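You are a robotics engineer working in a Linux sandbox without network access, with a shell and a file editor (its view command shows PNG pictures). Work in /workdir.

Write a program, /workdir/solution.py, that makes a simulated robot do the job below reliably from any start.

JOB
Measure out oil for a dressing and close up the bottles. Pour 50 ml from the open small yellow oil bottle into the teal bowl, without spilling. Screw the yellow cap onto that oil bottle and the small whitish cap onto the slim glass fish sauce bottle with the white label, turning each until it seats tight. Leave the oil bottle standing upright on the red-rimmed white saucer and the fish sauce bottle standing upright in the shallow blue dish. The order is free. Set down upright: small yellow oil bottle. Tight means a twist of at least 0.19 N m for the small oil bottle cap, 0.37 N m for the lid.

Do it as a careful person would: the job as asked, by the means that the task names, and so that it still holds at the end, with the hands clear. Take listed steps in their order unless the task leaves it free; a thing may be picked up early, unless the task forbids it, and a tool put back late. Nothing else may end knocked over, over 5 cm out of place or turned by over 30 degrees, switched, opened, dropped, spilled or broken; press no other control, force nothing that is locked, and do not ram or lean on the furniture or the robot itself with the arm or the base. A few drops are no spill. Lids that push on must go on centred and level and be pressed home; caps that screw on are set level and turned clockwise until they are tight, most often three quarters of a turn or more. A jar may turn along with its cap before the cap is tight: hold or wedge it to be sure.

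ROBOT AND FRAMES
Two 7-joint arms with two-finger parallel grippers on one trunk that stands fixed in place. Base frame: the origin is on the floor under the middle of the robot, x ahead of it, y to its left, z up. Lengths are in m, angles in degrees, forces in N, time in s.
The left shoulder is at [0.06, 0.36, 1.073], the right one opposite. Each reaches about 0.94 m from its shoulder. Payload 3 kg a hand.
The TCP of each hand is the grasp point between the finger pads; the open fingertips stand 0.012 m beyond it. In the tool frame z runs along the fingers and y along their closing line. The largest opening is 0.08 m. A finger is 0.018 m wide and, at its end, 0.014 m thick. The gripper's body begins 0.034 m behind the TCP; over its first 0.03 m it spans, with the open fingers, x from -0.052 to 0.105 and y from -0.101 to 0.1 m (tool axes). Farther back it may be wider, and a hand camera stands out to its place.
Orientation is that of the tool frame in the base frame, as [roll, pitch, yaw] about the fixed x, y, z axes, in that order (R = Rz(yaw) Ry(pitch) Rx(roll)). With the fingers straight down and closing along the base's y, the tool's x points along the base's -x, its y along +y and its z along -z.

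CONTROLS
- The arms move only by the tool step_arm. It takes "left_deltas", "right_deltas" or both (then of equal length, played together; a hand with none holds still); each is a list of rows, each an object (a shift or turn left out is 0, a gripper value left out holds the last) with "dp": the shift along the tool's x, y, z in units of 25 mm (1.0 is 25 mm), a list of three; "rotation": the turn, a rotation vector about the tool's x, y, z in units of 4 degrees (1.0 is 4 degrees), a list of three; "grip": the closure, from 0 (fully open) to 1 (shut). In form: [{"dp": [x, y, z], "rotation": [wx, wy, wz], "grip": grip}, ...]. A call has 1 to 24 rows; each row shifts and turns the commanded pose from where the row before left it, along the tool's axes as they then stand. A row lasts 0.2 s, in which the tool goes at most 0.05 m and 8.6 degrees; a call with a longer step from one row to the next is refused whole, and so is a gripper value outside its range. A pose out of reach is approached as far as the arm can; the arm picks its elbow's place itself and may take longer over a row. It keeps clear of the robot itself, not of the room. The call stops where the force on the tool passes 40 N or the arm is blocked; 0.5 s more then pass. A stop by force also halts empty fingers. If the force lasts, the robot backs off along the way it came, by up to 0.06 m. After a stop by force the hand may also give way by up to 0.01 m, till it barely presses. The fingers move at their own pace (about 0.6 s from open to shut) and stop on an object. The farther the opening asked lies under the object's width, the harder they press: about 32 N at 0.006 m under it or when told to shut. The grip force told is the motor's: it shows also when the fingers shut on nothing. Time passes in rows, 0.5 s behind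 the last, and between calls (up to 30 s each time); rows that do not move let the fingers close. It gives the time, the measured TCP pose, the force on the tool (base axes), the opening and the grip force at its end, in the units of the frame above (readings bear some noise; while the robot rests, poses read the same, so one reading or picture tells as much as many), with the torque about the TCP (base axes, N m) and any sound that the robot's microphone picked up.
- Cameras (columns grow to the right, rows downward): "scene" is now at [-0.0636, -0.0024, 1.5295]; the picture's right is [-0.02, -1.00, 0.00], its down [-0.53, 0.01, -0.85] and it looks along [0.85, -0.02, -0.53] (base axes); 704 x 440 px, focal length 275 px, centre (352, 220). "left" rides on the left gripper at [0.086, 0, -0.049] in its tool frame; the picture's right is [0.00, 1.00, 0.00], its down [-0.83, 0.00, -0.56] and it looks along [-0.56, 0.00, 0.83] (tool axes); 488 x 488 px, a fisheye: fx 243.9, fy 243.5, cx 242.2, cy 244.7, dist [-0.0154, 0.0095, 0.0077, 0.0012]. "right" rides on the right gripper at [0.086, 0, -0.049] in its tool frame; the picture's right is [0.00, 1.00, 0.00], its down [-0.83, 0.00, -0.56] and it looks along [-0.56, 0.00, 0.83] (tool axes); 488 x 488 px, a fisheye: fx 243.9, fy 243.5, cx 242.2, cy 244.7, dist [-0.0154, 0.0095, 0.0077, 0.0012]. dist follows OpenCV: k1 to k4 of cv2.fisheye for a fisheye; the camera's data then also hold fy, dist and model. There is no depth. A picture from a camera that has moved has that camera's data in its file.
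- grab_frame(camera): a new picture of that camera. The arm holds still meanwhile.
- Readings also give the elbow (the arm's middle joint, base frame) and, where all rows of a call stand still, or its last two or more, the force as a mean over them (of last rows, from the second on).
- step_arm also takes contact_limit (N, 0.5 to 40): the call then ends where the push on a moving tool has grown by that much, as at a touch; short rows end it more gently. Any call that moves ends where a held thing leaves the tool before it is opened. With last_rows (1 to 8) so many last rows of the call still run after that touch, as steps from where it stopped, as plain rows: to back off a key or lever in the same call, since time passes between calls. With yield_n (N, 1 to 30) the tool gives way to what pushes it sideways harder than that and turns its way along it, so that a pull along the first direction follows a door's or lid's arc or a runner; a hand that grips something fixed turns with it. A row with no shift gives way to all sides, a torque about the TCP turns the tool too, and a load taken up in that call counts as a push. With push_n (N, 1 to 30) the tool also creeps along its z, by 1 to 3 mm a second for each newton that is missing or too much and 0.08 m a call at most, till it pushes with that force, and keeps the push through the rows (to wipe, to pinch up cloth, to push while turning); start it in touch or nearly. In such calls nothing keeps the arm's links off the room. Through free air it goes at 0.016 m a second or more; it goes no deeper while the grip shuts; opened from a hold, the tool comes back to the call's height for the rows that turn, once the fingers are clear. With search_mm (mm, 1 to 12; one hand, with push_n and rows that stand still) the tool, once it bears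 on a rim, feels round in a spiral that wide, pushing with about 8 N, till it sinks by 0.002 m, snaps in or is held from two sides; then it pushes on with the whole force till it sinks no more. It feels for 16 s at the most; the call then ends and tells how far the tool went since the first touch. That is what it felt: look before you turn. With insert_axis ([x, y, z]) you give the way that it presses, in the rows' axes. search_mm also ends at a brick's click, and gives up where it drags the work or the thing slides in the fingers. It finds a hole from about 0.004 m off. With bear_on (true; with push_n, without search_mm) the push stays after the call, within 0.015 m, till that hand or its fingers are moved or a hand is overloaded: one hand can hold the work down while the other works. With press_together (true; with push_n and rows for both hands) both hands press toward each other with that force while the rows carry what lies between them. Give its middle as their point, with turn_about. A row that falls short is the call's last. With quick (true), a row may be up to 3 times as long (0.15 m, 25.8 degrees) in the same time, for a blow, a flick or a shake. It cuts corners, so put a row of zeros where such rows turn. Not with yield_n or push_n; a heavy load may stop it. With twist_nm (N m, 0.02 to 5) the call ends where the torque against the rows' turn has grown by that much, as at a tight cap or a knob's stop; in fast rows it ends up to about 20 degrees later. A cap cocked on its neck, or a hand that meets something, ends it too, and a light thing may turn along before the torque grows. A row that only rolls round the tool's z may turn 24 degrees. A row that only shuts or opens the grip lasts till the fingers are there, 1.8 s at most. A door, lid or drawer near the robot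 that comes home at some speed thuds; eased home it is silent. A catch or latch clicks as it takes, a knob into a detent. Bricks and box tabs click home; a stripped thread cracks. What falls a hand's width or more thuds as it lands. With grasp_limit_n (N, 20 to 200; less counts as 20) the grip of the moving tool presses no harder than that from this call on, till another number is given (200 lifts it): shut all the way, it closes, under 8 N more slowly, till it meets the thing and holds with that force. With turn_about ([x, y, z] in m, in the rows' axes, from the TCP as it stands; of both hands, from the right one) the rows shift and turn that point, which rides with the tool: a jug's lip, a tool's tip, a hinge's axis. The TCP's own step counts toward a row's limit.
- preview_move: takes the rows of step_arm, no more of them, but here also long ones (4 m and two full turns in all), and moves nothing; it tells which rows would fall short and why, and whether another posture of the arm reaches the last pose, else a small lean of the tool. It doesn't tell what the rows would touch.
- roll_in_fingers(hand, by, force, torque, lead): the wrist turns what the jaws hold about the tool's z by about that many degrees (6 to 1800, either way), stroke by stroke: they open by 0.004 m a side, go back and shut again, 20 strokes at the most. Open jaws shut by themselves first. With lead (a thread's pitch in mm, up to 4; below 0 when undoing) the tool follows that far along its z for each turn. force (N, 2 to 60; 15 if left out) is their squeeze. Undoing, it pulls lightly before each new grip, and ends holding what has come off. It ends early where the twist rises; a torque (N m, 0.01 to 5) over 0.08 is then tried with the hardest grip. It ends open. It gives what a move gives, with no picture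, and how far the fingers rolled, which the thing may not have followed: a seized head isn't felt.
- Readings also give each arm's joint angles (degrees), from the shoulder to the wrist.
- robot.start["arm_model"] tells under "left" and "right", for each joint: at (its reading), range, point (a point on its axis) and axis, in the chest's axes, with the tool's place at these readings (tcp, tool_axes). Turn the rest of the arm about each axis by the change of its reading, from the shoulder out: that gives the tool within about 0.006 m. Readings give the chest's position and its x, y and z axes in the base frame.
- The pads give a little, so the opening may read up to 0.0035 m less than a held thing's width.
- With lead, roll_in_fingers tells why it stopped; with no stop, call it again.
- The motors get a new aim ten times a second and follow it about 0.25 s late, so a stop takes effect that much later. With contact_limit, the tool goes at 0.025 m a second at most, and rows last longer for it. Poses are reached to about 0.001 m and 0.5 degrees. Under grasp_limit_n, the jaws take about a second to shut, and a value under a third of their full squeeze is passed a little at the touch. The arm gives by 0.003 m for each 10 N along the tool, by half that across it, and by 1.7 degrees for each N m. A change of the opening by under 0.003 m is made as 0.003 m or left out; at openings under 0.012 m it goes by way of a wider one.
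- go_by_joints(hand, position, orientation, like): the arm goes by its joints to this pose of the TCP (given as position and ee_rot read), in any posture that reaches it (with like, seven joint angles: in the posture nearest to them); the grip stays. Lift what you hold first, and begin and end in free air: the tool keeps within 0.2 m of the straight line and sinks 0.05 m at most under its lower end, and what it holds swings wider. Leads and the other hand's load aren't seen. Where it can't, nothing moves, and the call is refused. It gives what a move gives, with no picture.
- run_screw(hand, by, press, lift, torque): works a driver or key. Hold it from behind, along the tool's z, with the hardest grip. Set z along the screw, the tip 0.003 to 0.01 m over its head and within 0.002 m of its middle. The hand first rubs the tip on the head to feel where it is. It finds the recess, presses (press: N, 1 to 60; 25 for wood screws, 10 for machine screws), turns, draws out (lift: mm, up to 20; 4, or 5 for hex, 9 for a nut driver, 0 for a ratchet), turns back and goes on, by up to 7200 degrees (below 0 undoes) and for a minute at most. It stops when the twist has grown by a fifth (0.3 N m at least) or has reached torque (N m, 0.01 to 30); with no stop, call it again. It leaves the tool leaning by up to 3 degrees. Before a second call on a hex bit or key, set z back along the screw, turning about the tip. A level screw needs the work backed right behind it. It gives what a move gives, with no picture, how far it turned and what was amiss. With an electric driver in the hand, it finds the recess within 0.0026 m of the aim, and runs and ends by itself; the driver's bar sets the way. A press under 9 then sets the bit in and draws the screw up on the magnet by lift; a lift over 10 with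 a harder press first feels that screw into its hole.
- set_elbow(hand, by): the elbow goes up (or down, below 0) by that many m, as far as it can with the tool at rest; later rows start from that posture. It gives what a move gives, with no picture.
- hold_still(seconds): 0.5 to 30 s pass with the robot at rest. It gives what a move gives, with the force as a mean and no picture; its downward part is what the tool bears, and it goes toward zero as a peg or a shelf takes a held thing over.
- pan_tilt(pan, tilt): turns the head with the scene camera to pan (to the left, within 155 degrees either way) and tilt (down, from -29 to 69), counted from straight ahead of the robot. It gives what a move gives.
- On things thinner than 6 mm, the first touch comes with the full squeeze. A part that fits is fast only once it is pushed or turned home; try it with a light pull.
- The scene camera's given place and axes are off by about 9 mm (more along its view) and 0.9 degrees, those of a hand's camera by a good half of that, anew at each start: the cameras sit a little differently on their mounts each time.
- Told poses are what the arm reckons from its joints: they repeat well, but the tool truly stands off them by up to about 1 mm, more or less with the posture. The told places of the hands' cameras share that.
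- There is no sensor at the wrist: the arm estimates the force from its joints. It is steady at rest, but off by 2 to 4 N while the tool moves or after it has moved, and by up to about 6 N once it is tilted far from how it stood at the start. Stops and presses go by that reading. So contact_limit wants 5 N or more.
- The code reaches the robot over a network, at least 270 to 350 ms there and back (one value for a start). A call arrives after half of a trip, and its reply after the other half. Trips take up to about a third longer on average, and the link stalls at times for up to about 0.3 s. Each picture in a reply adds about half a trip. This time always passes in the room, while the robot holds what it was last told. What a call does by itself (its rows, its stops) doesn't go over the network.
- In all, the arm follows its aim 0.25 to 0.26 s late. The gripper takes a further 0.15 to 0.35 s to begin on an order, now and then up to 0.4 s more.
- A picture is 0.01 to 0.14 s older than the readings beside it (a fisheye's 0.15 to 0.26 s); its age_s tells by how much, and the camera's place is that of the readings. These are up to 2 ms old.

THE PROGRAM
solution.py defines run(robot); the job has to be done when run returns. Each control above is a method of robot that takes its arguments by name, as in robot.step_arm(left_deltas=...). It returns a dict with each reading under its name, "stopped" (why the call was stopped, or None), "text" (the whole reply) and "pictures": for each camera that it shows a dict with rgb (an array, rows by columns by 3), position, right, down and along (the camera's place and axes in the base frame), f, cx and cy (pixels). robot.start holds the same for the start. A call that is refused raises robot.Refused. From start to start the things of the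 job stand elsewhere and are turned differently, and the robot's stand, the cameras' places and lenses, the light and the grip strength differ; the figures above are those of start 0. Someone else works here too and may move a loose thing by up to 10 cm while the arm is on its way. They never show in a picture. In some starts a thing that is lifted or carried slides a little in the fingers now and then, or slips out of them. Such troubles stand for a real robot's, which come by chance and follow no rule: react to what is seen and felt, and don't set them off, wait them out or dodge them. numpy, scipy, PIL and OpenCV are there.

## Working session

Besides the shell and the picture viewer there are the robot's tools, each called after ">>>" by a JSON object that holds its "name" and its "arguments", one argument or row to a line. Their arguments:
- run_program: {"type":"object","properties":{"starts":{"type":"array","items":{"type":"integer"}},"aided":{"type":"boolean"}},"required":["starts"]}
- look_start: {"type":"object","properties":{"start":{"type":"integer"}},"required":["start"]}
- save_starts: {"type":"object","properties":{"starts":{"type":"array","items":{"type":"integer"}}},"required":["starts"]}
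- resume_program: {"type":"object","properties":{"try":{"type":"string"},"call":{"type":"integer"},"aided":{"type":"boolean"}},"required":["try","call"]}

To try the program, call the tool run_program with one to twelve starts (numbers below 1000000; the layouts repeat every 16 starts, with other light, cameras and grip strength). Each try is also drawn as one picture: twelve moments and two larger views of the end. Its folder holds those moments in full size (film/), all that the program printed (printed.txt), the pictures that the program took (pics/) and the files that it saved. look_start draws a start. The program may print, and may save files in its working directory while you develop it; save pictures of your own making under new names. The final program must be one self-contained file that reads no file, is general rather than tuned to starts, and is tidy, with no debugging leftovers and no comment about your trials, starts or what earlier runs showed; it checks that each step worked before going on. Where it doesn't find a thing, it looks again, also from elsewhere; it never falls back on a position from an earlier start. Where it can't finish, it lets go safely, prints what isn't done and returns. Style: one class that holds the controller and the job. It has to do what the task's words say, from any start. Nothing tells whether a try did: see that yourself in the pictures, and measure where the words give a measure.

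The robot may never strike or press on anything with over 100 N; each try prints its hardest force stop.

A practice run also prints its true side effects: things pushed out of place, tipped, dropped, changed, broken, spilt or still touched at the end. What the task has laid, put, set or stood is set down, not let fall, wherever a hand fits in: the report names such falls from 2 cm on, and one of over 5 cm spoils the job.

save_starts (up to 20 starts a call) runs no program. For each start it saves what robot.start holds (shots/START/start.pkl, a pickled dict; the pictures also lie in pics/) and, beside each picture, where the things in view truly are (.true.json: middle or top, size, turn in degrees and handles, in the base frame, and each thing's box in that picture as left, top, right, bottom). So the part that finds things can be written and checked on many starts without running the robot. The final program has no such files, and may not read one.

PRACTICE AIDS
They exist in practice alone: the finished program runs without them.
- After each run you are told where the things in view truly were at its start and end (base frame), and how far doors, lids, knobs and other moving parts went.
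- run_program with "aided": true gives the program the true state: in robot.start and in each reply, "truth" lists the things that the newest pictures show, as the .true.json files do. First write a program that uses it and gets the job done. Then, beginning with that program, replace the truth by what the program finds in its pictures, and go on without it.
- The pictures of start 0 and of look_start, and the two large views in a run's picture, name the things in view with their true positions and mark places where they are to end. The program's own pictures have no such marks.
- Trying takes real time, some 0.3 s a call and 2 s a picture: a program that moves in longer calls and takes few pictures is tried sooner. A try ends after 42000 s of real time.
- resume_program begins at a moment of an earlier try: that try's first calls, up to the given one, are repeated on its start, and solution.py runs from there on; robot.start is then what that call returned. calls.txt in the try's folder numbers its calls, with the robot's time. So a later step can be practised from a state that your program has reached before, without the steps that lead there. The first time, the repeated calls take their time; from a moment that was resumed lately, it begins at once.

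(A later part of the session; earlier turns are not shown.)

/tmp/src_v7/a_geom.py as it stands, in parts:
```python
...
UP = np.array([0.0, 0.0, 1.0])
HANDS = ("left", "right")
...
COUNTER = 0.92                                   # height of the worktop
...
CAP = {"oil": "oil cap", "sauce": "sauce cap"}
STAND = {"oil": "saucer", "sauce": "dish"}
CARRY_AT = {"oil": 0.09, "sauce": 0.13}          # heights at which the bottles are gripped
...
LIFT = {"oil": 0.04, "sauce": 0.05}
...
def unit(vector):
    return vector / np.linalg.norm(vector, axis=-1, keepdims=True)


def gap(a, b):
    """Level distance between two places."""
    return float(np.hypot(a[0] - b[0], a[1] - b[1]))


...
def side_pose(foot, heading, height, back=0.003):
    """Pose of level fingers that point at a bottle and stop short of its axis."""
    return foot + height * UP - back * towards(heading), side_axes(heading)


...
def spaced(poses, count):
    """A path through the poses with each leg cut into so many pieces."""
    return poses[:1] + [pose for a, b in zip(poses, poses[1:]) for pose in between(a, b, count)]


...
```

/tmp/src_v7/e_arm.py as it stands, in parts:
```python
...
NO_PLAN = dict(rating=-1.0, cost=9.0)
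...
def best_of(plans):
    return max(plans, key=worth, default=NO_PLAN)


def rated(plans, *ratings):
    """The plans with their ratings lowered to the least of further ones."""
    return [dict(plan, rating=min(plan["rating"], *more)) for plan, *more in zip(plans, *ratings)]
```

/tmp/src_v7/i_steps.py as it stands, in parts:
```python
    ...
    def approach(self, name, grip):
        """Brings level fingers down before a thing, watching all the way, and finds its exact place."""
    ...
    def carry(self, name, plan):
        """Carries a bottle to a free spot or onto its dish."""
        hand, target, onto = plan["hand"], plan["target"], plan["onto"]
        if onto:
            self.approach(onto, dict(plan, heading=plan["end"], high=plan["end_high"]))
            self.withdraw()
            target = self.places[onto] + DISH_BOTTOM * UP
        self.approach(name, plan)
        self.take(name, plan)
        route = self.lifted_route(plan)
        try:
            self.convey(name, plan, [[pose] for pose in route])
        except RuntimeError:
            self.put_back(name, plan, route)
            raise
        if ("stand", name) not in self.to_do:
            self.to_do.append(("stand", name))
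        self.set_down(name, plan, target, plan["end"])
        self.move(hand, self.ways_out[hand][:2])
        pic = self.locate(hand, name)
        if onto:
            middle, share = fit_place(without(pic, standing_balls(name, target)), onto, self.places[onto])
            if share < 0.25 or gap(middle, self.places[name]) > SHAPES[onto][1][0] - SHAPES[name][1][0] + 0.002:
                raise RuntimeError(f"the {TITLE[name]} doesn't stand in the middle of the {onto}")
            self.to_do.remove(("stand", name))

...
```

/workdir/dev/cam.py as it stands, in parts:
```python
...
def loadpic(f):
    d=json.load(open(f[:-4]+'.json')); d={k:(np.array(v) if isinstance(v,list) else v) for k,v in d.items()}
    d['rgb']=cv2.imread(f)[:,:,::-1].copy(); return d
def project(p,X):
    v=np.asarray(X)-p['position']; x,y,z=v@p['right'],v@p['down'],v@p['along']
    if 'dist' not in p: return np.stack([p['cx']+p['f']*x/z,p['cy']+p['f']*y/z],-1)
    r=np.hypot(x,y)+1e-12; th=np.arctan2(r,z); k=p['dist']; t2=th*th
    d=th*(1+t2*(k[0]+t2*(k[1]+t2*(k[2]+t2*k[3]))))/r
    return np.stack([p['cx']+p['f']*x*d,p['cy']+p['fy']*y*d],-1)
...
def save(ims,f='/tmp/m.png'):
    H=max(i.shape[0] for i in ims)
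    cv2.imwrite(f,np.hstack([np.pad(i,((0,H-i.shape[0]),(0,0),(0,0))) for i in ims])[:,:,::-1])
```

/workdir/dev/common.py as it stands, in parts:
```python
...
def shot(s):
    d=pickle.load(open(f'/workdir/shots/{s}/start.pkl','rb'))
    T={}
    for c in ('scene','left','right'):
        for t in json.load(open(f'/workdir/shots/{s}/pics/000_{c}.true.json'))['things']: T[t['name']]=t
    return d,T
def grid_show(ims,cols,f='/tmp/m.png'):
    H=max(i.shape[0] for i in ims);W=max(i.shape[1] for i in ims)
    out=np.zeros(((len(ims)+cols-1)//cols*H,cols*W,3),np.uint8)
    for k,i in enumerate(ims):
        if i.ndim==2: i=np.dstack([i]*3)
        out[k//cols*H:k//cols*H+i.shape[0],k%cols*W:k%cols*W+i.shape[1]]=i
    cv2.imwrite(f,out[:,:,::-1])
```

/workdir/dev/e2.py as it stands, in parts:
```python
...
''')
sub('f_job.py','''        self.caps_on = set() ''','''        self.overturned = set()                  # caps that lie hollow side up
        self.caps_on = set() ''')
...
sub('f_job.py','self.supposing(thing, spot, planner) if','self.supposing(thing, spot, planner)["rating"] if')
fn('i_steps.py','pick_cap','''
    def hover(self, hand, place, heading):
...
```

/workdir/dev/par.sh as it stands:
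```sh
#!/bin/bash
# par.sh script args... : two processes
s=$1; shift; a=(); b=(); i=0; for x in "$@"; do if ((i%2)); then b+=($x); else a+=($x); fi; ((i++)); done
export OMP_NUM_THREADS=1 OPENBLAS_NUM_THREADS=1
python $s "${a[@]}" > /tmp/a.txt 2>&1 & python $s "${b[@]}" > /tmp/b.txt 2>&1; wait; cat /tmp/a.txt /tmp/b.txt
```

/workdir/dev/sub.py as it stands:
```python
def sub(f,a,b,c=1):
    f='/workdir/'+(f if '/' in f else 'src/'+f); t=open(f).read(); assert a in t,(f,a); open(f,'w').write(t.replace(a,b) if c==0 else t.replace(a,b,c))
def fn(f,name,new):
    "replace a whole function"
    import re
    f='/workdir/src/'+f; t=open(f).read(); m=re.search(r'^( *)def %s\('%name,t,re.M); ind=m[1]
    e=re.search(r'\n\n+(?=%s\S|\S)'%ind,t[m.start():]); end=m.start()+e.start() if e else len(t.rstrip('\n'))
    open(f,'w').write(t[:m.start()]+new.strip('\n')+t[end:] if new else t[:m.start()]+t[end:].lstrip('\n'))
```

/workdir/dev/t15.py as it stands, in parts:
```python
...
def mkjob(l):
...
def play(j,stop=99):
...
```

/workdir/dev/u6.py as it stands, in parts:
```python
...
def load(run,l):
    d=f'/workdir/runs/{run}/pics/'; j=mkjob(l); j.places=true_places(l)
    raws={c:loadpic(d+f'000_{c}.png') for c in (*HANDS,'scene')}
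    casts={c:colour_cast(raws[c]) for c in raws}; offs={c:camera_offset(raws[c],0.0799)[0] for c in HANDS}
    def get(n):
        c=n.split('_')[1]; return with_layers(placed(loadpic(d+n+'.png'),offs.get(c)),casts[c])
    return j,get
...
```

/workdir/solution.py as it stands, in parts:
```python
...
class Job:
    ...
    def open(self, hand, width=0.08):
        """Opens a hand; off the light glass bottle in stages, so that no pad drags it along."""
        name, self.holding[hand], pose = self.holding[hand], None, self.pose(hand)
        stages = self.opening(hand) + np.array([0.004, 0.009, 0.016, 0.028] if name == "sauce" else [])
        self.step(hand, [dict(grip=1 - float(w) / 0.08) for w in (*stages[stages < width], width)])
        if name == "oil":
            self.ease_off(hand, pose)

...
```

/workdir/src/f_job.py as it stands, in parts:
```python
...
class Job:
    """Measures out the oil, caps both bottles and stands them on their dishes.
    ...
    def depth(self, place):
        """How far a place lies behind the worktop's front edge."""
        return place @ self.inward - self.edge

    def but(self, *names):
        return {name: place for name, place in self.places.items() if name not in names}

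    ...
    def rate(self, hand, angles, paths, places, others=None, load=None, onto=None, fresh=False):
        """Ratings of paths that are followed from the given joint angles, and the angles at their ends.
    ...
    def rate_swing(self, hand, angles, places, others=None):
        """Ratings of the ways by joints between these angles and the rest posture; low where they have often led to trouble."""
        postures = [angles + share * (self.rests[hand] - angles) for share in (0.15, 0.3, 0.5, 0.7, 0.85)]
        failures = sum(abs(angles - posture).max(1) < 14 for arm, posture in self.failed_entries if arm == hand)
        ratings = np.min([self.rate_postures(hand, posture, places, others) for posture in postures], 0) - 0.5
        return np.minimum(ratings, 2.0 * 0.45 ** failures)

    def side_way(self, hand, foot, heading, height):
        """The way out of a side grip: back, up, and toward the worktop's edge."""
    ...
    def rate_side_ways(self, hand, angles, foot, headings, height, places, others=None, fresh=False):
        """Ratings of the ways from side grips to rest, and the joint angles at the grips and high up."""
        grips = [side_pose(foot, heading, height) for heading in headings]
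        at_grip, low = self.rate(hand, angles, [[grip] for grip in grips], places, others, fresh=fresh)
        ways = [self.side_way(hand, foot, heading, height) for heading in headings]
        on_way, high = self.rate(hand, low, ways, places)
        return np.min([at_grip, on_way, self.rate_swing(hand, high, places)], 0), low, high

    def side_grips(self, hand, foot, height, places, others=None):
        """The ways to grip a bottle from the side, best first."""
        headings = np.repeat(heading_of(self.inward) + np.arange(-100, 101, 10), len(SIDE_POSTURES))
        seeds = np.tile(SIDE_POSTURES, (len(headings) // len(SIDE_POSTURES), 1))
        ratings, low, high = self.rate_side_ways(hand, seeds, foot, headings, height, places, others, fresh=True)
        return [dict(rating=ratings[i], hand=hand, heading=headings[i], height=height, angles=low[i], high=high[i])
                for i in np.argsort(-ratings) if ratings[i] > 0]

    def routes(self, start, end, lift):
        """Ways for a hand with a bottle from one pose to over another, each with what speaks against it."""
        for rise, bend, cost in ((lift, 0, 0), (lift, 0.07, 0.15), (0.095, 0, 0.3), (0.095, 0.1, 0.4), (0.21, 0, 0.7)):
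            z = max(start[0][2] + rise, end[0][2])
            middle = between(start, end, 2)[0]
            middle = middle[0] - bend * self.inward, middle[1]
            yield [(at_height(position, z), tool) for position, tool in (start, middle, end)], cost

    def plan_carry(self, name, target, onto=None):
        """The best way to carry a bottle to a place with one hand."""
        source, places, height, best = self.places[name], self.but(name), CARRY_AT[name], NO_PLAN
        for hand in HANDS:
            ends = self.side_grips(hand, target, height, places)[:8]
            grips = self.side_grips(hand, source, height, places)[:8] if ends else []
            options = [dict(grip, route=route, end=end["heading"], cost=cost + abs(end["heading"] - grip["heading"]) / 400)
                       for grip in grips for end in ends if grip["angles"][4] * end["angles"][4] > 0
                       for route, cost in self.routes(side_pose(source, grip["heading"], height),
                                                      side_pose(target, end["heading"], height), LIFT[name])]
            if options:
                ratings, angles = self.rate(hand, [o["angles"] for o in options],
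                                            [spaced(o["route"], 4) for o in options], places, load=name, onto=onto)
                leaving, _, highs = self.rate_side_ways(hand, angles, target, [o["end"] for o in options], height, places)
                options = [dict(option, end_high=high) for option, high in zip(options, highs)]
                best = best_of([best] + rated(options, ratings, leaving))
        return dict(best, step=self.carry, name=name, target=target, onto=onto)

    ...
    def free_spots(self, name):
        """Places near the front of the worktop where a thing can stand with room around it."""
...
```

View /tmp/m.png

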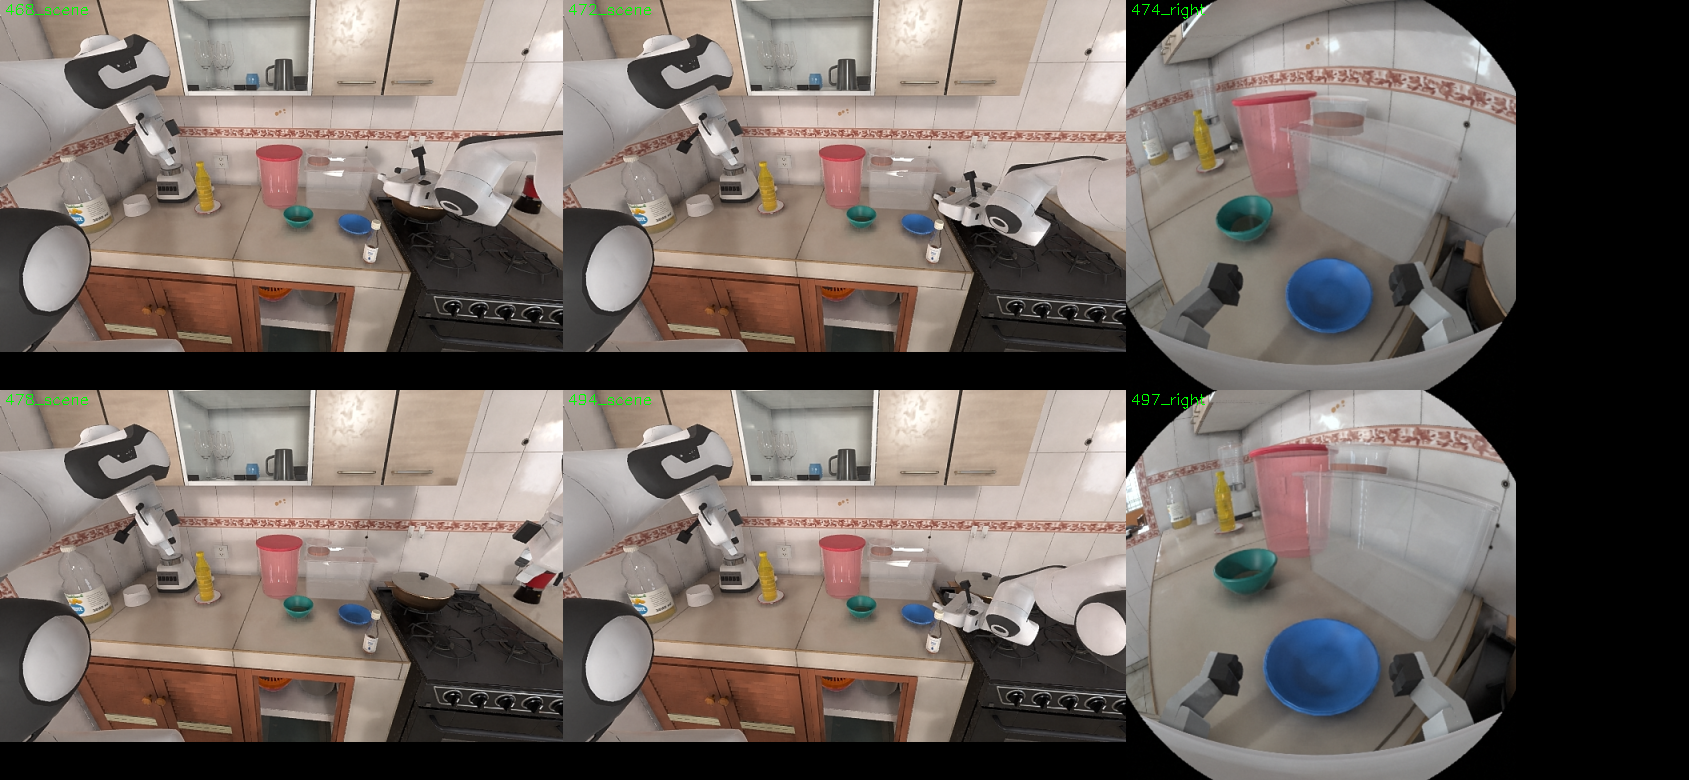

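```bash
cd /workdir/dev; cat > /tmp/e1.py <<'E'
from sub import *
fn('f_job.py','plan_carry','''
    def with_look(self, plan, target, grips):
        """A carry's plan with the best way down to look at its dish, past the bottle that is yet to be fetched."""
        hand = plan["hand"]
        looks = [dict(grip, cost=abs(grip["heading"] - plan["end"]) / 300) for grip in grips]
        ways = [self.side_way(hand, target, look["heading"], look["height"])[1:] for look in looks]
        on_way, highs = self.rate(hand, [look["angles"] for look in looks], ways, self.places)
        look = best_of(rated(looks, on_way, self.rate_swing(hand, highs, self.places)))
        return dict(plan, look=look, rating=min(plan["rating"], look["rating"]))

    def plan_carry(self, name, target, onto=None):
        """The best way to carry a bottle to a place with one hand."""
        source, places, height, best = self.places[name], self.but(name), CARRY_AT[name], NO_PLAN
        for hand in HANDS:
            ends = self.side_grips(hand, target, height, places)
            grips = self.side_grips(hand, source, height, places) if ends else []
            options = [dict(grip, route=route, end=end["heading"], cost=cost + abs(end["heading"] - grip["heading"]) / 400)
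                       for grip in grips[:8] for end in ends[:8] if grip["angles"][4] * end["angles"][4] > 0
                       for route, cost in self.routes(side_pose(source, grip["heading"], height),
                                                      side_pose(target, end["heading"], height), LIFT[name])]
            if options:
                ratings, angles = self.rate(hand, [o["angles"] for o in options],
                                            [spaced(o["route"], 4) for o in options], places, load=name, onto=onto)
                leaving = self.rate_side_ways(hand, angles, target, [o["end"] for o in options], height, places)[0]
                option = best_of(rated(options, ratings, leaving))
                best = best_of([best, self.with_look(option, target, ends) if onto else option])
        return dict(best, step=self.carry, name=name, target=target, onto=onto)
''')
sub('i_steps.py','''self.approach(onto, dict(plan, heading=plan["end"], high=plan["end_high"]))''','''self.approach(onto, plan["look"])''')
E
python /tmp/e1.py 2>&1 || PYTHONPATH=. python /tmp/e1.py; cd ..; ./build.sh; cat dev/common.py | head -20
cat > dev/t16.py <<'E'
from t15 import *
_w=Job.with_look
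def w(self,plan,target,grips):
    r=_w(self,plan,target,grips)
    old=[g for g in grips[:8] if g['heading']==plan['end'] and g['angles'][4]*plan['angles'][4]>0]
    return dict(r,old=_w(self,plan,target,old)['look']['rating'],bare=plan['rating'])
Job.with_look=w
_n=Job.next_step
def n(self):
    p=_n(self)
    if 'old' in p: self.notes=getattr(self,'notes','')+' [%s bare %.2f old %.2f new %.2f dh %.0f]'%(p['name'][0],p['bare'],p['old'],p['look']['rating'],p['look']['heading']-p['end'])
    return p
Job.next_step=n
if __name__=='__main__':
  for l in map(int,sys.argv[1:]):
    j=mkjob(l); t0=time.time(); print(l,j.what+play(j),getattr(j,'notes',''),'%.0fs'%(time.time()-t0),flush=True)
E
cd dev; timeout 560 ./par.sh t16.py 14 11 10 0 8 1 9 2 12 3 15 4 5 6 7
```

```text
Traceback (most recent call last):
  File "/tmp/e1.py", line 1, in <module>
    from sub import *
ModuleNotFoundError: No module named 'sub'
1769 solution.py
import sys,glob,json,pickle,re,numpy as np,cv2
np.set_printoptions(precision=4,suppress=True,linewidth=200)
src=''.join(open(f).read()+'\n' for f in sorted(glob.glob('/workdir/src/[a-z]_*.py')))
exec(compile(src,'/tmp/all_src.py','exec'))
import linecache; linecache.cache['/tmp/all_src.py']=(len(src),None,src.splitlines(True),'/tmp/all_src.py')
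from cam import loadpic,save
def shot(s):
    d=pickle.load(open(f'/workdir/shots/{s}/start.pkl','rb'))
    T={}
    for c in ('scene','left','right'):
        for t in json.load(open(f'/workdir/shots/{s}/pics/000_{c}.true.json'))['things']: T[t['name']]=t
    return d,T
def grid_show(ims,cols,f='/tmp/m.png'):
    H=max(i.shape[0] for i in ims);W=max(i.shape[1] for i in ims)
    out=np.zeros(((len(ims)+cols-1)//cols*H,cols*W,3),np.uint8)
    for k,i in enumerate(ims):
        if i.ndim==2: i=np.dstack([i]*3)
        out[k//cols*H:k//cols*H+i.shape[0],k%cols*W:k%cols*W+i.shape[1]]=i
    cv2.imwrite(f,out[:,:,::-1])
14 |pour l .93|MV o l .90|cap o l .90|put o l .77|MV s l 1.09|cap s r 1.09|put s r 1.60  [o bare 0.77 old 0.77 new 0.77 dh 0] [s bare 1.60 old 1.60 new 1.60 dh 0] 10s
10 |pour l .76|MV s l .79|MV o l .79|cap o l .79|MV s l .68|put o l .68|MV sc l .89|MV s l .89|cap s l .89|put s l 1.60  [o bare 0.68 old 0.70 new 0.70 dh 0] [s bare 1.60 old 1.60 new 1.60 dh 0] 62s
8 |pour l 1.43|MV o l .59|cap o l .59|put o l .77|MV s l 1.10|cap s r 1.10|put s r 1.25  [o bare 0.77 old 0.77 new 0.77 dh 0] [s bare 1.25 old 1.25 new 1.49 dh -60] 29s
9 |pour l .98|MV s l 1.10|cap s r 1.10|put s r 1.14|MV o l 1.10|cap o l 1.10|put o l .77  [s bare 1.14 old 1.14 new 1.38 dh -60] [o bare 0.77 old 0.77 new 0.77 dh 0] 23s
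12 |pour l .97|MV o l .92|cap o l .92|put o l .72|MV s r 1.07|cap s r 1.07|put s r 1.60  [o bare 0.72 old 0.72 new 0.76 dh 10] [s bare 1.60 old 1.60 new 1.60 dh 0] 9s
15 |MV s r .80|cap s r .80|put s r 1.60|pour l 1.27|MV o l 1.10|cap o l 1.10|put o l .77  [s bare 1.60 old 1.60 new 1.60 dh 0] [o bare 0.77 old 0.77 new 0.77 dh 0] 9s
5 |pour l 1.51|MV o l .58|cap o l .58|put o l .77|MV s l 1.03|cap s r 1.03|put s r 1.34  [o bare 0.77 old 0.77 new 0.77 dh 0] [s bare 1.34 old 1.34 new 1.41 dh -10] 19s
7 |pour l 1.18|cap o l .87|put o l .77|MV s r 1.10|cap s r 1.10|put s r 1.30  [o bare 0.77 old 0.77 new 0.77 dh 0] [s bare 1.30 old 1.31 new 1.60 dh -60] 9s
11 |pour l .61|MV o l .61|cap o l .75|MV s l .56|MV sc l .56|MV s l .69|cap s l .69|MV s l .58|MV o l .65|put s l .65|put o l .19  [s bare 0.66 old 0.65 new 0.65 dh 0] [o bare 0.19 old 0.19 new 0.19 dh 0] 92s
0 |pour l 1.24|MV o l 1.10|cap o l 1.10|put o l .77|MV s r .80|cap s r .80|put s r 1.59  [o bare 0.77 old 0.77 new 0.77 dh 0] [s bare 1.59 old 1.60 new 1.60 dh 0] 19s
1 |pour l 1.50|cap s r .82|put s r 1.60|MV o l 1.04|cap o l 1.04|put o l .77  [s bare 1.60 old 1.60 new 1.60 dh 0] [o bare 0.77 old 0.77 new 0.77 dh 0] 8s
2 |pour l .97|MV s l .79|cap s r .79|put s r 1.47|MV o l .97|cap o l 1.08|put o l .77  [s bare 1.47 old 1.60 new 1.60 dh 0] [o bare 0.77 old 0.77 new 0.77 dh 0] 14s
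3 |pour l 1.60|MV o l 1.10|cap o l 1.10|put o l .77|MV s r 1.10|cap s r 1.10|put s r 1.60  [o bare 0.77 old 0.77 new 0.77 dh 0] [s bare 1.60 old 1.60 new 1.60 dh 0] 8s
4 |MV s l 1.09|cap s r 1.09|pour l .72|put s r 1.60|MV o l 1.10|cap o l 1.10|put o l .77  [s bare 1.60 old 1.60 new 1.60 dh 0] [o bare 0.77 old 0.77 new 0.77 dh 0] 16s
6 |pour l .71|cap s r 1.00|put s r 1.60|MV o l 1.10|cap o l 1.10|put o l .77  [s bare 1.60 old 1.60 new 1.60 dh 0] [o bare 0.77 old 0.77 new 0.77 dh 0] 13s
```

```bash
cd /workdir/dev; cat > /tmp/e2.py <<'E'
from sub import *
fn('f_job.py','with_look','''
    def with_look(self, plan, target, grips):
        """A carry's plan with the best way down to look at its dish, past the bottle that is yet to be fetched."""
        hand = plan["hand"]
        looks = [dict(grip, rating=min(grip["rating"], plan["rating"]), cost=abs(grip["heading"] - plan["end"]) / 300)
                 for grip in grips]
        ways = [self.side_way(hand, target, look["heading"], look["height"])[1:] for look in looks]
        on_way, highs = self.rate(hand, [look["angles"] for look in looks], ways, self.places)
        look = best_of(rated(looks, on_way, self.rate_swing(hand, highs, self.places)))
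        return dict(plan, look=look, rating=look["rating"])
''')
sub('f_job.py','''self.with_look(option, target, ends) if onto else option])''','''self.with_look(option, target, ends) if onto and option["rating"] > 0 else option])''')
E
PYTHONPATH=. python /tmp/e2.py; cd ..; ./build.sh; awk 'length>130' solution.py; ls runs/047_start715/pics | tail -4; ls runs/047_start715/film; cat runs/047_start715/pics/$(ls runs/047_start715/pics | grep scene.json | tail -1); cat dev/cam.py | head -30; python - <<'E'
import pickle,numpy as np
L=pickle.load(open('/workdir/dev/layouts.pkl','rb'))
for l in (10,11,14): print(l,L[l])
E
```

```text
1770 solution.py
510_left.json
510_left.png
511_right.json
511_right.png
00_0s.png
01_131s.png
02_315s.png
03_425s.png
04_551s.png
05_618s.png
06_669s.png
07_708s.png
08_812s.png
09_834s.png
10_854s.png
11_874s.png
{"position": [-0.0895, 0.0603, 1.5184], "right": [0.6292, -0.7773, 0.0], "down": [-0.4853, -0.3928, -0.7812], "along": [0.6072, 0.4915, -0.6243], "f": 309.1, "cx": 352.0, "cy": 220.0, "age_s": 0.026}import numpy as np, json, cv2
def loadpic(f):
    d=json.load(open(f[:-4]+'.json')); d={k:(np.array(v) if isinstance(v,list) else v) for k,v in d.items()}
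    d['rgb']=cv2.imread(f)[:,:,::-1].copy(); return d
def project(p,X):
    v=np.asarray(X)-p['position']; x,y,z=v@p['right'],v@p['down'],v@p['along']
    if 'dist' not in p: return np.stack([p['cx']+p['f']*x/z,p['cy']+p['f']*y/z],-1)
    r=np.hypot(x,y)+1e-12; th=np.arctan2(r,z); k=p['dist']; t2=th*th
    d=th*(1+t2*(k[0]+t2*(k[1]+t2*(k[2]+t2*k[3]))))/r
    return np.stack([p['cx']+p['f']*x*d,p['cy']+p['fy']*y*d],-1)
def sample(p,X,interp=cv2.INTER_CUBIC):
    uv=project(p,X).astype(np.float32); return cv2.remap(p['rgb'],uv[...,0],uv[...,1],interp)
def elevation(p,foot,h0=-0.03,h1=0.27,w=0.06,res=0.00033):
    foot=np.array(foot); d=foot-p['position']; d[2]=0; d/=np.linalg.norm(d); side=np.array([d[1],-d[0],0])
    hh,ss=np.meshgrid(np.arange(h1,h0,-res),np.arange(-w,w,res),indexing='ij')
    im=sample(p,foot+hh[...,None]*[0,0,1]+ss[...,None]*side).copy()
    for h in np.arange(np.ceil(h0*100),h1*100):
        y=int((h1-h/100)/res); cv2.line(im,(0,y),(10,y),(0,0,255),1); cv2.putText(im,str(int(h)),(12,y+4),0,0.35,(0,0,255),1)
    for x in np.arange(np.ceil(-w*100),w*100):
        u=int((x/100+w)/res); cv2.line(im,(u,0),(u,10),(0,0,255),1)
    return im
def save(ims,f='/tmp/m.png'):
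    H=max(i.shape[0] for i in ims)
    cv2.imwrite(f,np.hstack([np.pad(i,((0,H-i.shape[0]),(0,0),(0,0))) for i in ims])[:,:,::-1])
10 ({'oil': array([0.581, 0.652, 0.92 ]), 'oil cap': array([0.455, 0.61 , 0.92 ]), 'bowl': array([0.721, 0.509, 0.92 ]), 'saucer': array([0.497, 0.948, 0.92 ]), 'sauce': array([0.568, 0.352, 0.92 ]), 'sauce cap': array([0.635, 0.33 , 0.92 ]), 'dish': array([0.759, 0.218, 0.92 ])}, array([0.77572264, 0.63107399, 0.        ]), 0.6367511359093887)
11 ({'oil': array([0.49 , 0.625, 0.92 ]), 'oil cap': array([0.385, 0.564, 0.92 ]), 'bowl': array([0.655, 0.391, 0.92 ]), 'saucer': array([0.49 , 0.842, 0.92 ]), 'sauce': array([0.509, 0.324, 0.92 ]), 'sauce cap': array([0.568, 0.286, 0.92 ]), 'dish': array([0.798, 0.268, 0.92 ])}, array([0.76350267, 0.64580467, 0.        ]), 0.5454499871326137)
14 ({'oil': array([0.568, 0.171, 0.92 ]), 'oil cap': array([0.61, 0.32, 0.92]), 'bowl': array([0.771, 0.144, 0.92 ]), 'saucer': array([0.803, 0.613, 0.92 ]), 'sauce': array([ 0.588, -0.081,  0.92 ]), 'sauce cap': array([ 0.618, -0.011,  0.92 ]), 'dish': array([ 0.79 , -0.104,  0.92 ])}, array([0.99204224, 0.12590551, 0.        ]), 0.5478826232593617)
```

View /workdir/runs/047_start715/film.png

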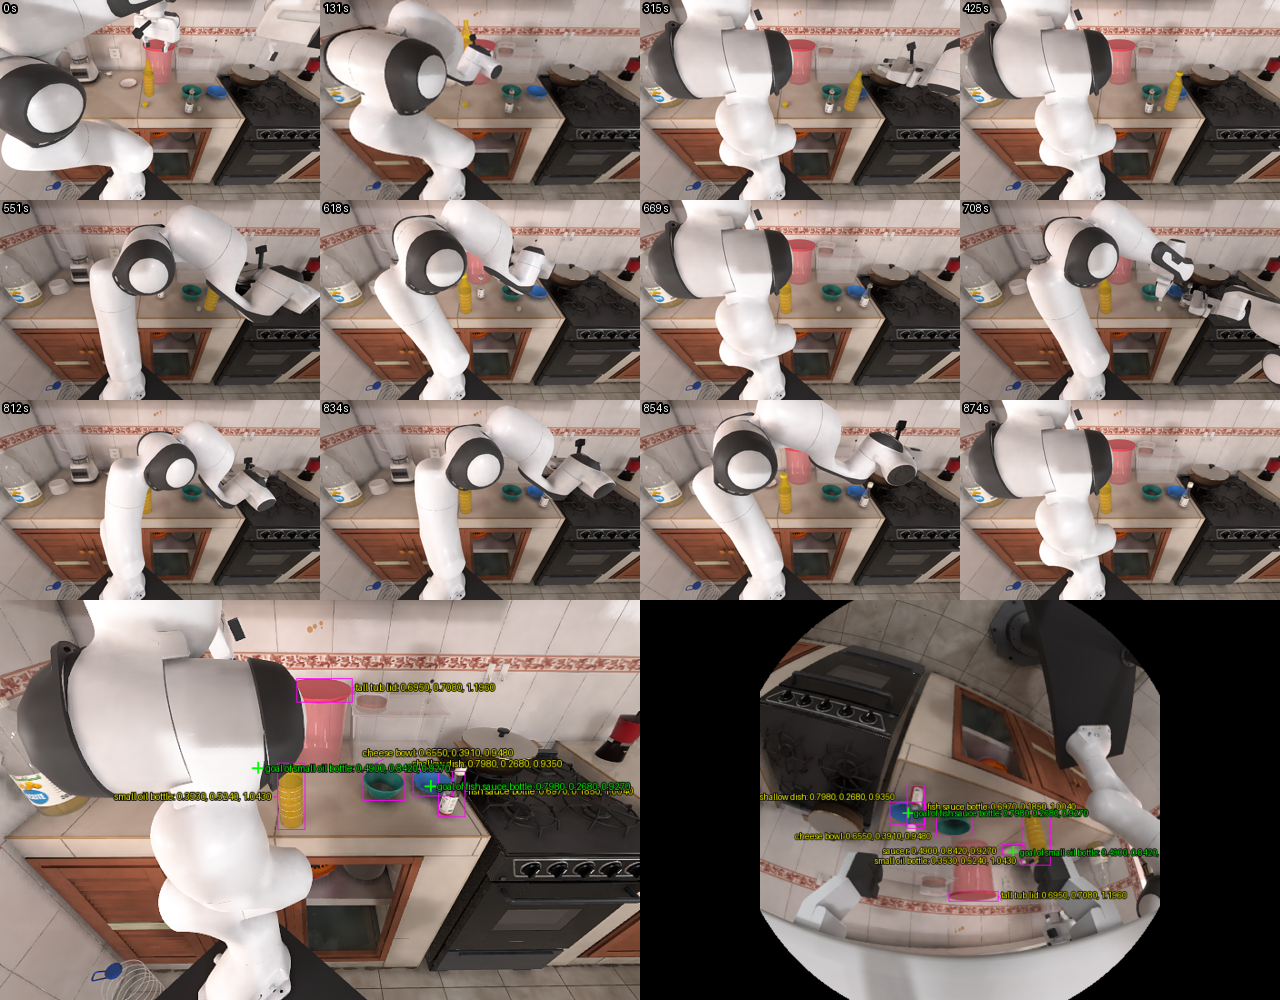

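```bash
cd /workdir/dev; cat > t17.py <<'E'
from t16 import *
for a in map(int,sys.argv[1:]):
    l=a%16; j=mkjob(l); t0=time.time()
    for c in CAP.values(): del j.places[c]
    j.caps_on={'oil','sauce'}; j.to_do=[('stand','oil'),('stand','sauce')]; j.at_hand=('stand','sauce')
    if a==11: j.places['sauce']=np.array([.697,.185,.92]); j.places['oil']=np.array([.353,.524,.92])
    else:
        r=np.random.default_rng(a)
        for n_ in ('sauce','oil'):
            s=sorted(j.free_spots(n_),key=lambda s:gap(s,j.places[STAND[n_]])); j.places[n_]=s[r.integers(8)]
    d='%.2f %.2f'%(gap(j.places['sauce'],j.places['dish']),gap(j.places['oil'],j.places['saucer']))
    print(l,d,play(j),getattr(j,'notes',''),'%.0fs'%(time.time()-t0),flush=True)
E
timeout 560 ./par.sh t17.py 11 14 30 27 26 42 43 46 16 17 18 19 20 21 22 23 24 25 28 29 31 32 33 34 35 36 37 38 39 40 41 44 45 47 58 59
```

```text
11 0.13 0.35 |MV s r .64|put s l .64|put o l .19  [s bare 0.64 old 0.64 new 0.64 dh 0] [o bare 0.19 old 0.19 new 0.19 dh 0] 5s
14 0.11 0.15 |put s r 1.60|MV o l .77|put o l .77  [s bare 1.60 old 1.60 new 1.60 dh 0] [o bare 0.77 old 0.77 new 0.77 dh 0] 2s
10 0.14 0.19 |put s l 1.60|MV o l .70|put o l .70  [s bare 1.60 old 1.60 new 1.60 dh 0] [o bare 0.70 old 0.70 new 0.70 dh 0] 2s
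11 0.14 0.23 |put s l .54|MV o l .19|put o l .19  [s bare 0.65 old 0.54 new 0.54 dh 0] [o bare 0.19 old 0.19 new 0.19 dh 0] 4s
0 0.14 0.15 |put s r 1.60|put o l .77  [s bare 1.60 old 1.60 new 1.60 dh 0] [o bare 0.77 old 0.77 new 0.77 dh 0] 1s
2 0.14 0.13 |put s r 1.60|put o l .77  [s bare 1.60 old 1.60 new 1.60 dh 0] [o bare 0.77 old -1.76 new 0.77 dh -100] 1s
4 0.14 0.13 |put s r 1.60|put o l .77  [s bare 1.60 old 1.60 new 1.60 dh 0] [o bare 0.77 old -1.50 new 0.77 dh -40] 1s
6 0.15 0.13 |put s r 1.60|put o l .77  [s bare 1.60 old 1.60 new 1.60 dh 0] [o bare 0.77 old 0.77 new 0.77 dh 0] 1s
8 0.14 0.14 |put s r 1.25|put o l .77  [s bare 1.54 old 0.89 new 1.25 dh 60] [o bare 0.77 old 0.77 new 0.77 dh 0] 1s
12 0.14 0.19 |put s r 1.60|put o l .72  [s bare 1.60 old 1.60 new 1.60 dh 0] [o bare 0.72 old 0.72 new 0.72 dh 0] 1s
15 0.13 0.16 |put s r 1.60|put o l .77  [s bare 1.60 old 1.60 new 1.60 dh 0] [o bare 0.77 old -1.21 new 0.77 dh -90] 1s
1 0.14 0.14 |put s r 1.60|put o l .77  [s bare 1.60 old 1.60 new 1.60 dh 0] [o bare 0.77 old 0.77 new 0.77 dh 0] 1s
3 0.12 0.18 |put s r 1.60|MV o l .77|put o l .77  [s bare 1.60 old -0.25 new 1.60 dh 70] [o bare 0.77 old 0.77 new 0.77 dh 0] 2s
5 0.12 0.15 |put s r 1.41|put o l .77  [s bare 1.60 old -0.37 new 1.41 dh 70] [o bare 0.77 old 0.77 new 0.77 dh 0] 1s
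7 0.16 0.15 |put s r 1.31|put o l .77  [s bare 1.49 old -0.76 new 1.31 dh 60] [o bare 0.77 old 0.77 new 0.77 dh 0] 1s
9 0.13 0.16 |put s r 1.11|put o l .77  [s bare 1.43 old -0.58 new 1.11 dh 50] [o bare 0.77 old 0.77 new 0.77 dh 0] 1s
13 0.14 0.15 |put s r 1.60|put o l .77  [s bare 1.60 old 1.60 new 1.60 dh 0] [o bare 0.77 old -0.02 new 0.77 dh -10] 1s
10 0.13 0.18 |put s l 1.60|MV o l .70|put o l .70  [s bare 1.60 old 1.60 new 1.60 dh 0] [o bare 0.70 old 0.70 new 0.70 dh 0] 2s
14 0.12 0.19 |put s r 1.19|put o l .54  [s bare 1.60 old 1.08 new 1.19 dh 10] [o bare 0.77 old -1.04 new 0.54 dh -10] 1s
11 0.12 0.23 |put s l .55|MV o l .19|put o l .19  [s bare 0.65 old 0.02 new 0.55 dh 10] [o bare 0.19 old 0.19 new 0.19 dh 0] 4s
10 0.11 0.21 |put s l 1.60|MV o l .70|put o l .70  [s bare 1.60 old 1.60 new 1.60 dh 0] [o bare 0.70 old 0.70 new 0.70 dh 0] 2s
14 0.13 0.19 |put s r 1.58|put o l .77  [s bare 1.58 old 1.58 new 1.58 dh 0] [o bare 0.77 old 0.77 new 0.77 dh 0] 1s
1 0.13 0.16 |put s r 1.60|put o l .77  [s bare 1.60 old 1.60 new 1.60 dh 0] [o bare 0.77 old -1.64 new 0.77 dh -90] 1s
3 0.13 0.19 |put s r 1.53|MV o l .77|put o l .77  [s bare 1.60 old -0.50 new 1.53 dh 80] [o bare 0.77 old 0.77 new 0.77 dh 0] 1s
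5 0.13 0.16 |put s r 1.27|put o l .77  [s bare 1.60 old 0.18 new 1.27 dh 90] [o bare 0.77 old 0.77 new 0.77 dh 0] 1s
7 0.12 0.15 |put s r 1.31|put o l .59  [s bare 1.59 old -0.16 new 1.31 dh 60] [o bare 0.77 old -1.50 new 0.59 dh -10] 1s
9 0.13 0.13 |put s r 1.11|put o l .77  [s bare 1.42 old -0.16 new 1.11 dh 50] [o bare 0.77 old 0.77 new 0.77 dh 0] 1s
13 0.14 0.13 |put s r 1.60|put o l .77  [s bare 1.60 old 1.60 new 1.60 dh 0] [o bare 0.77 old 0.77 new 0.77 dh 0] 1s
0 0.15 0.14 |put s r 1.60|put o l .77  [s bare 1.60 old 1.60 new 1.60 dh 0] [o bare 0.77 old -1.50 new 0.77 dh -100] 1s
2 0.11 0.13 |put s r 1.33|put o l .77  [s bare 1.60 old -1.05 new 1.33 dh 100] [o bare 0.77 old 0.77 new 0.77 dh 0] 1s
4 0.12 0.13 |put s r 1.41|put o l .77  [s bare 1.60 old 1.41 new 1.41 dh 0] [o bare 0.77 old 0.77 new 0.77 dh 0] 1s
6 0.13 0.14 |put s r 1.60|put o l .77  [s bare 1.60 old -0.10 new 1.60 dh 70] [o bare 0.77 old 0.57 new 0.77 dh 10] 1s
8 0.14 0.16 |put s r .97|put o l .77  [s bare 1.54 old -0.81 new 0.97 dh 70] [o bare 0.77 old 0.77 new 0.77 dh 0] 1s
12 0.14 0.15 |put s r 1.60|MV o l .72|put o l .72  [s bare 1.60 old 1.60 new 1.60 dh 0] [o bare 0.72 old 0.72 new 0.72 dh 0] 2s
15 0.11 0.16 |put s r 1.60|put o l .64  [s bare 1.60 old 1.60 new 1.60 dh 0] [o bare 0.77 old -1.29 new 0.64 dh -40] 1s
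11 0.16 0.22 |MV s r .64|put s l .64|put o l .19  [s bare 0.64 old 0.64 new 0.64 dh 0] [o bare 0.19 old 0.19 new 0.19 dh 0] 6s
```

```bash
cd /workdir/dev; python - <<'E'
from t15 import *
from cam import project
for l in (0,5,14):
    d,T=shot(l); j=mkjob(l); side=np.cross(UP,j.inward)
    print(l)
    for k,t in T.items():
        c=np.array(t.get('centre',t.get('top'))); print('   ',k,'depth %.3f side %.3f z %.3f'%(j.depth(c),(c-j.places['saucer'])@side,c[2]-COUNTER),t.get('size'))
j=mkjob(14); side=np.cross(UP,j.inward); ims=[]
for n in ('478_scene','480_right','484_right'):
    p=loadpic(f'/workdir/runs/047_start718/pics/{n}.png'); im=cv2.resize(p['rgb'],None,fx=1.3,fy=1.3)
    for z,col in ((0,(255,0,0)),(0.1,(0,255,0))):
        X=np.array([(j.edge+0.32)*j.inward+(j.places['dish']@side+s)*side+(COUNTER+z)*UP for s in np.arange(-0.7,0.3,0.02)])
        for u in project(p,X): cv2.circle(im,tuple((u*1.3).astype(int)),2,col,-1)
    ims.append(im)
save(ims)
E
```

```text
0
    fish sauce bottle depth 0.160 side -0.598 z 0.084 [0.042, 0.042, 0.168]
    shallow dish depth 0.148 side -0.727 z 0.015 [0.136, 0.129, 0.03]
    small oil bottle depth 0.192 side -0.307 z 0.123 [0.072, 0.069, 0.246]
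    cheese bowl depth 0.238 side -0.473 z 0.028 [0.13, 0.124, 0.056]
    saucer depth 0.136 side 0.000 z 0.007 [0.13, 0.13, 0.015]
    lid depth 0.070 side -0.609 z 0.009 [0.028, 0.028, 0.018]
5
    fish sauce bottle depth 0.063 side -0.797 z 0.084 [0.042, 0.042, 0.168]
    shallow dish depth 0.235 side -0.757 z 0.015 [0.136, 0.129, 0.03]
    small oil bottle depth 0.063 side -0.442 z 0.123 [0.072, 0.069, 0.246]
    cheese bowl depth 0.230 side -0.406 z 0.028 [0.13, 0.124, 0.056]
    saucer depth 0.174 side 0.000 z 0.007 [0.13, 0.13, 0.015]
14
    fish sauce bottle depth 0.025 side -0.661 z 0.084 [0.042, 0.042, 0.168]
    shallow dish depth 0.223 side -0.710 z 0.015 [0.136, 0.129, 0.03]
    small oil bottle depth 0.037 side -0.409 z 0.123 [0.072, 0.069, 0.246]
    cheese bowl depth 0.235 side -0.461 z 0.028 [0.13, 0.124, 0.056]
    saucer depth 0.326 side 0.000 z 0.007 [0.13, 0.13, 0.015]
    lid depth 0.064 side -0.596 z 0.009 [0.028, 0.028, 0.018]
```

View /tmp/m.png

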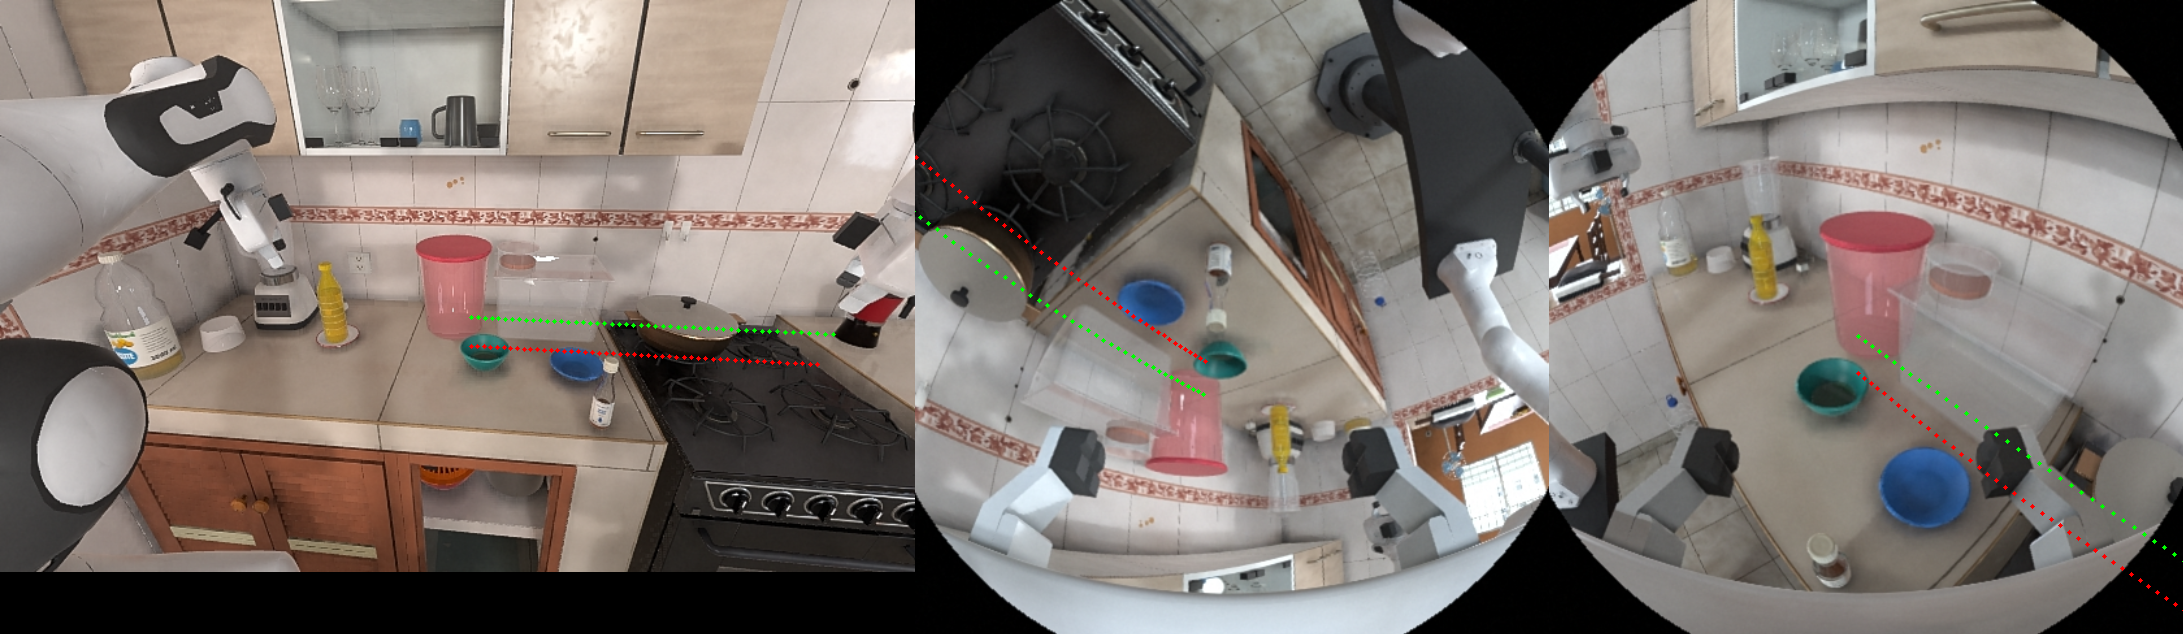

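```bash
cd /workdir/dev; python - <<'E'
from t15 import *
from cam import project
j=mkjob(14); side=np.cross(UP,j.inward)
P=[loadpic(f'/workdir/runs/047_start718/pics/{n}.png') for n in ('478_scene','480_right')]
pts=[np.array([(636,308),(738,322),(695,336),(660,329),(725,333),(680,296)])/1.3,(np.array([(965,223),(1000,245),(1022,275),(1025,305),(935,228),(920,255)])-[915,0])/1.3]
a=np.radians(np.arange(0,360,1.)); C=np.c_[np.cos(a),np.sin(a),0*a]
def res(x):
    return np.concatenate([cdist(q,project(p,x[:3]+x[3]*C)).min(1) for p,q in zip(P,pts)])
x0=np.r_[j.places['dish']+0.2*j.inward-0.3*side+0.08*UP,0.13]
r=least_squares(res,x0,diff_step=1e-3); x=r.x
print(r.fun.round(1),'depth %.3f side %.3f z %.3f r %.3f'%(j.depth(x[:3]),(x[:3]-j.places['saucer'])@side,x[2]-COUNTER,x[3]))
for l in range(16):
    j=mkjob(l); side=np.cross(UP,j.inward); d,T=shot(l)
    print(l,'dish depth %.2f side %.2f'%(j.depth(j.places['dish']),(j.places['dish']-j.places['saucer'])@side),'cap side %.3f'%((j.places['oil cap']-j.places['saucer'])@side))
E
```

```text
[0.9 1.2 1.9 0.7 4.7 1.6 3.4 2.6 0.6 2.  2.2 0.2] depth 0.369 side -1.048 z 0.111 r 0.127
0 dish depth 0.15 side -0.73 cap side -0.279
1 dish depth 0.11 side -0.69 cap side -0.205
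2 dish depth 0.22 side -0.68 cap side -0.182
3 dish depth 0.23 side -0.69 cap side -0.189
4 dish depth 0.22 side -0.77 cap side -0.330
5 dish depth 0.24 side -0.76 cap side -0.333
6 dish depth 0.22 side -0.68 cap side -0.269
7 dish depth 0.24 side -0.74 cap side -0.319
8 dish depth 0.25 side -0.80 cap side -0.308
9 dish depth 0.25 side -0.82 cap side -0.327
10 dish depth 0.09 side -0.73 cap side -0.236
11 dish depth 0.24 side -0.64 cap side -0.144
12 dish depth 0.18 side -0.63 cap side -0.139
13 dish depth 0.20 side -0.72 cap side -0.279
14 dish depth 0.22 side -0.71 cap side -0.266
15 dish depth 0.19 side -0.59 cap side -0.184
```

```bash
cd /workdir/dev; python - <<'E'
from t15 import *
from cam import project
j=mkjob(14); side=np.cross(UP,j.inward)
c=(j.edge+0.369)*j.inward+(j.places['saucer']@side-1.048)*side+(COUNTER+0.111)*UP
a=np.radians(np.arange(0,360,10.)); C=np.c_[np.cos(a),np.sin(a),0*a]
ch=[]
for f in sorted(glob.glob('/workdir/runs/047_start718/pics/*_[rl]*.png')):
    d=json.load(open(f[:-4]+'.json')); v=c-d['position']
    if unit(v)@d['along']>0.62 and np.linalg.norm(v)<0.8 and all(np.linalg.norm(np.subtract(d['position'],q))>0.15 for q,_ in ch): ch.append((d['position'],f))
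ims=[]
for q,f in ch[:8]:
    p=loadpic(f); im=p['rgb']
    for u in project(p,c+0.127*C): cv2.circle(im,tuple(u.astype(int)),1,(0,255,0),-1)
    ims.append(im); print(f,q)
grid_show(ims,4)
E
```

```text
/workdir/runs/047_start718/pics/000_right.png [0.3818, -0.1265, 1.3703]
/workdir/runs/047_start718/pics/007_right.png [0.4119, -0.4533, 1.3594]
/workdir/runs/047_start718/pics/157_left.png [0.5537, 0.2185, 1.096]
/workdir/runs/047_start718/pics/247_left.png [0.5532, 0.149, 1.25]
/workdir/runs/047_start718/pics/352_left.png [0.5956, 0.0549, 1.3952]
/workdir/runs/047_start718/pics/368_left.png [0.5948, 0.0179, 1.1445]
```

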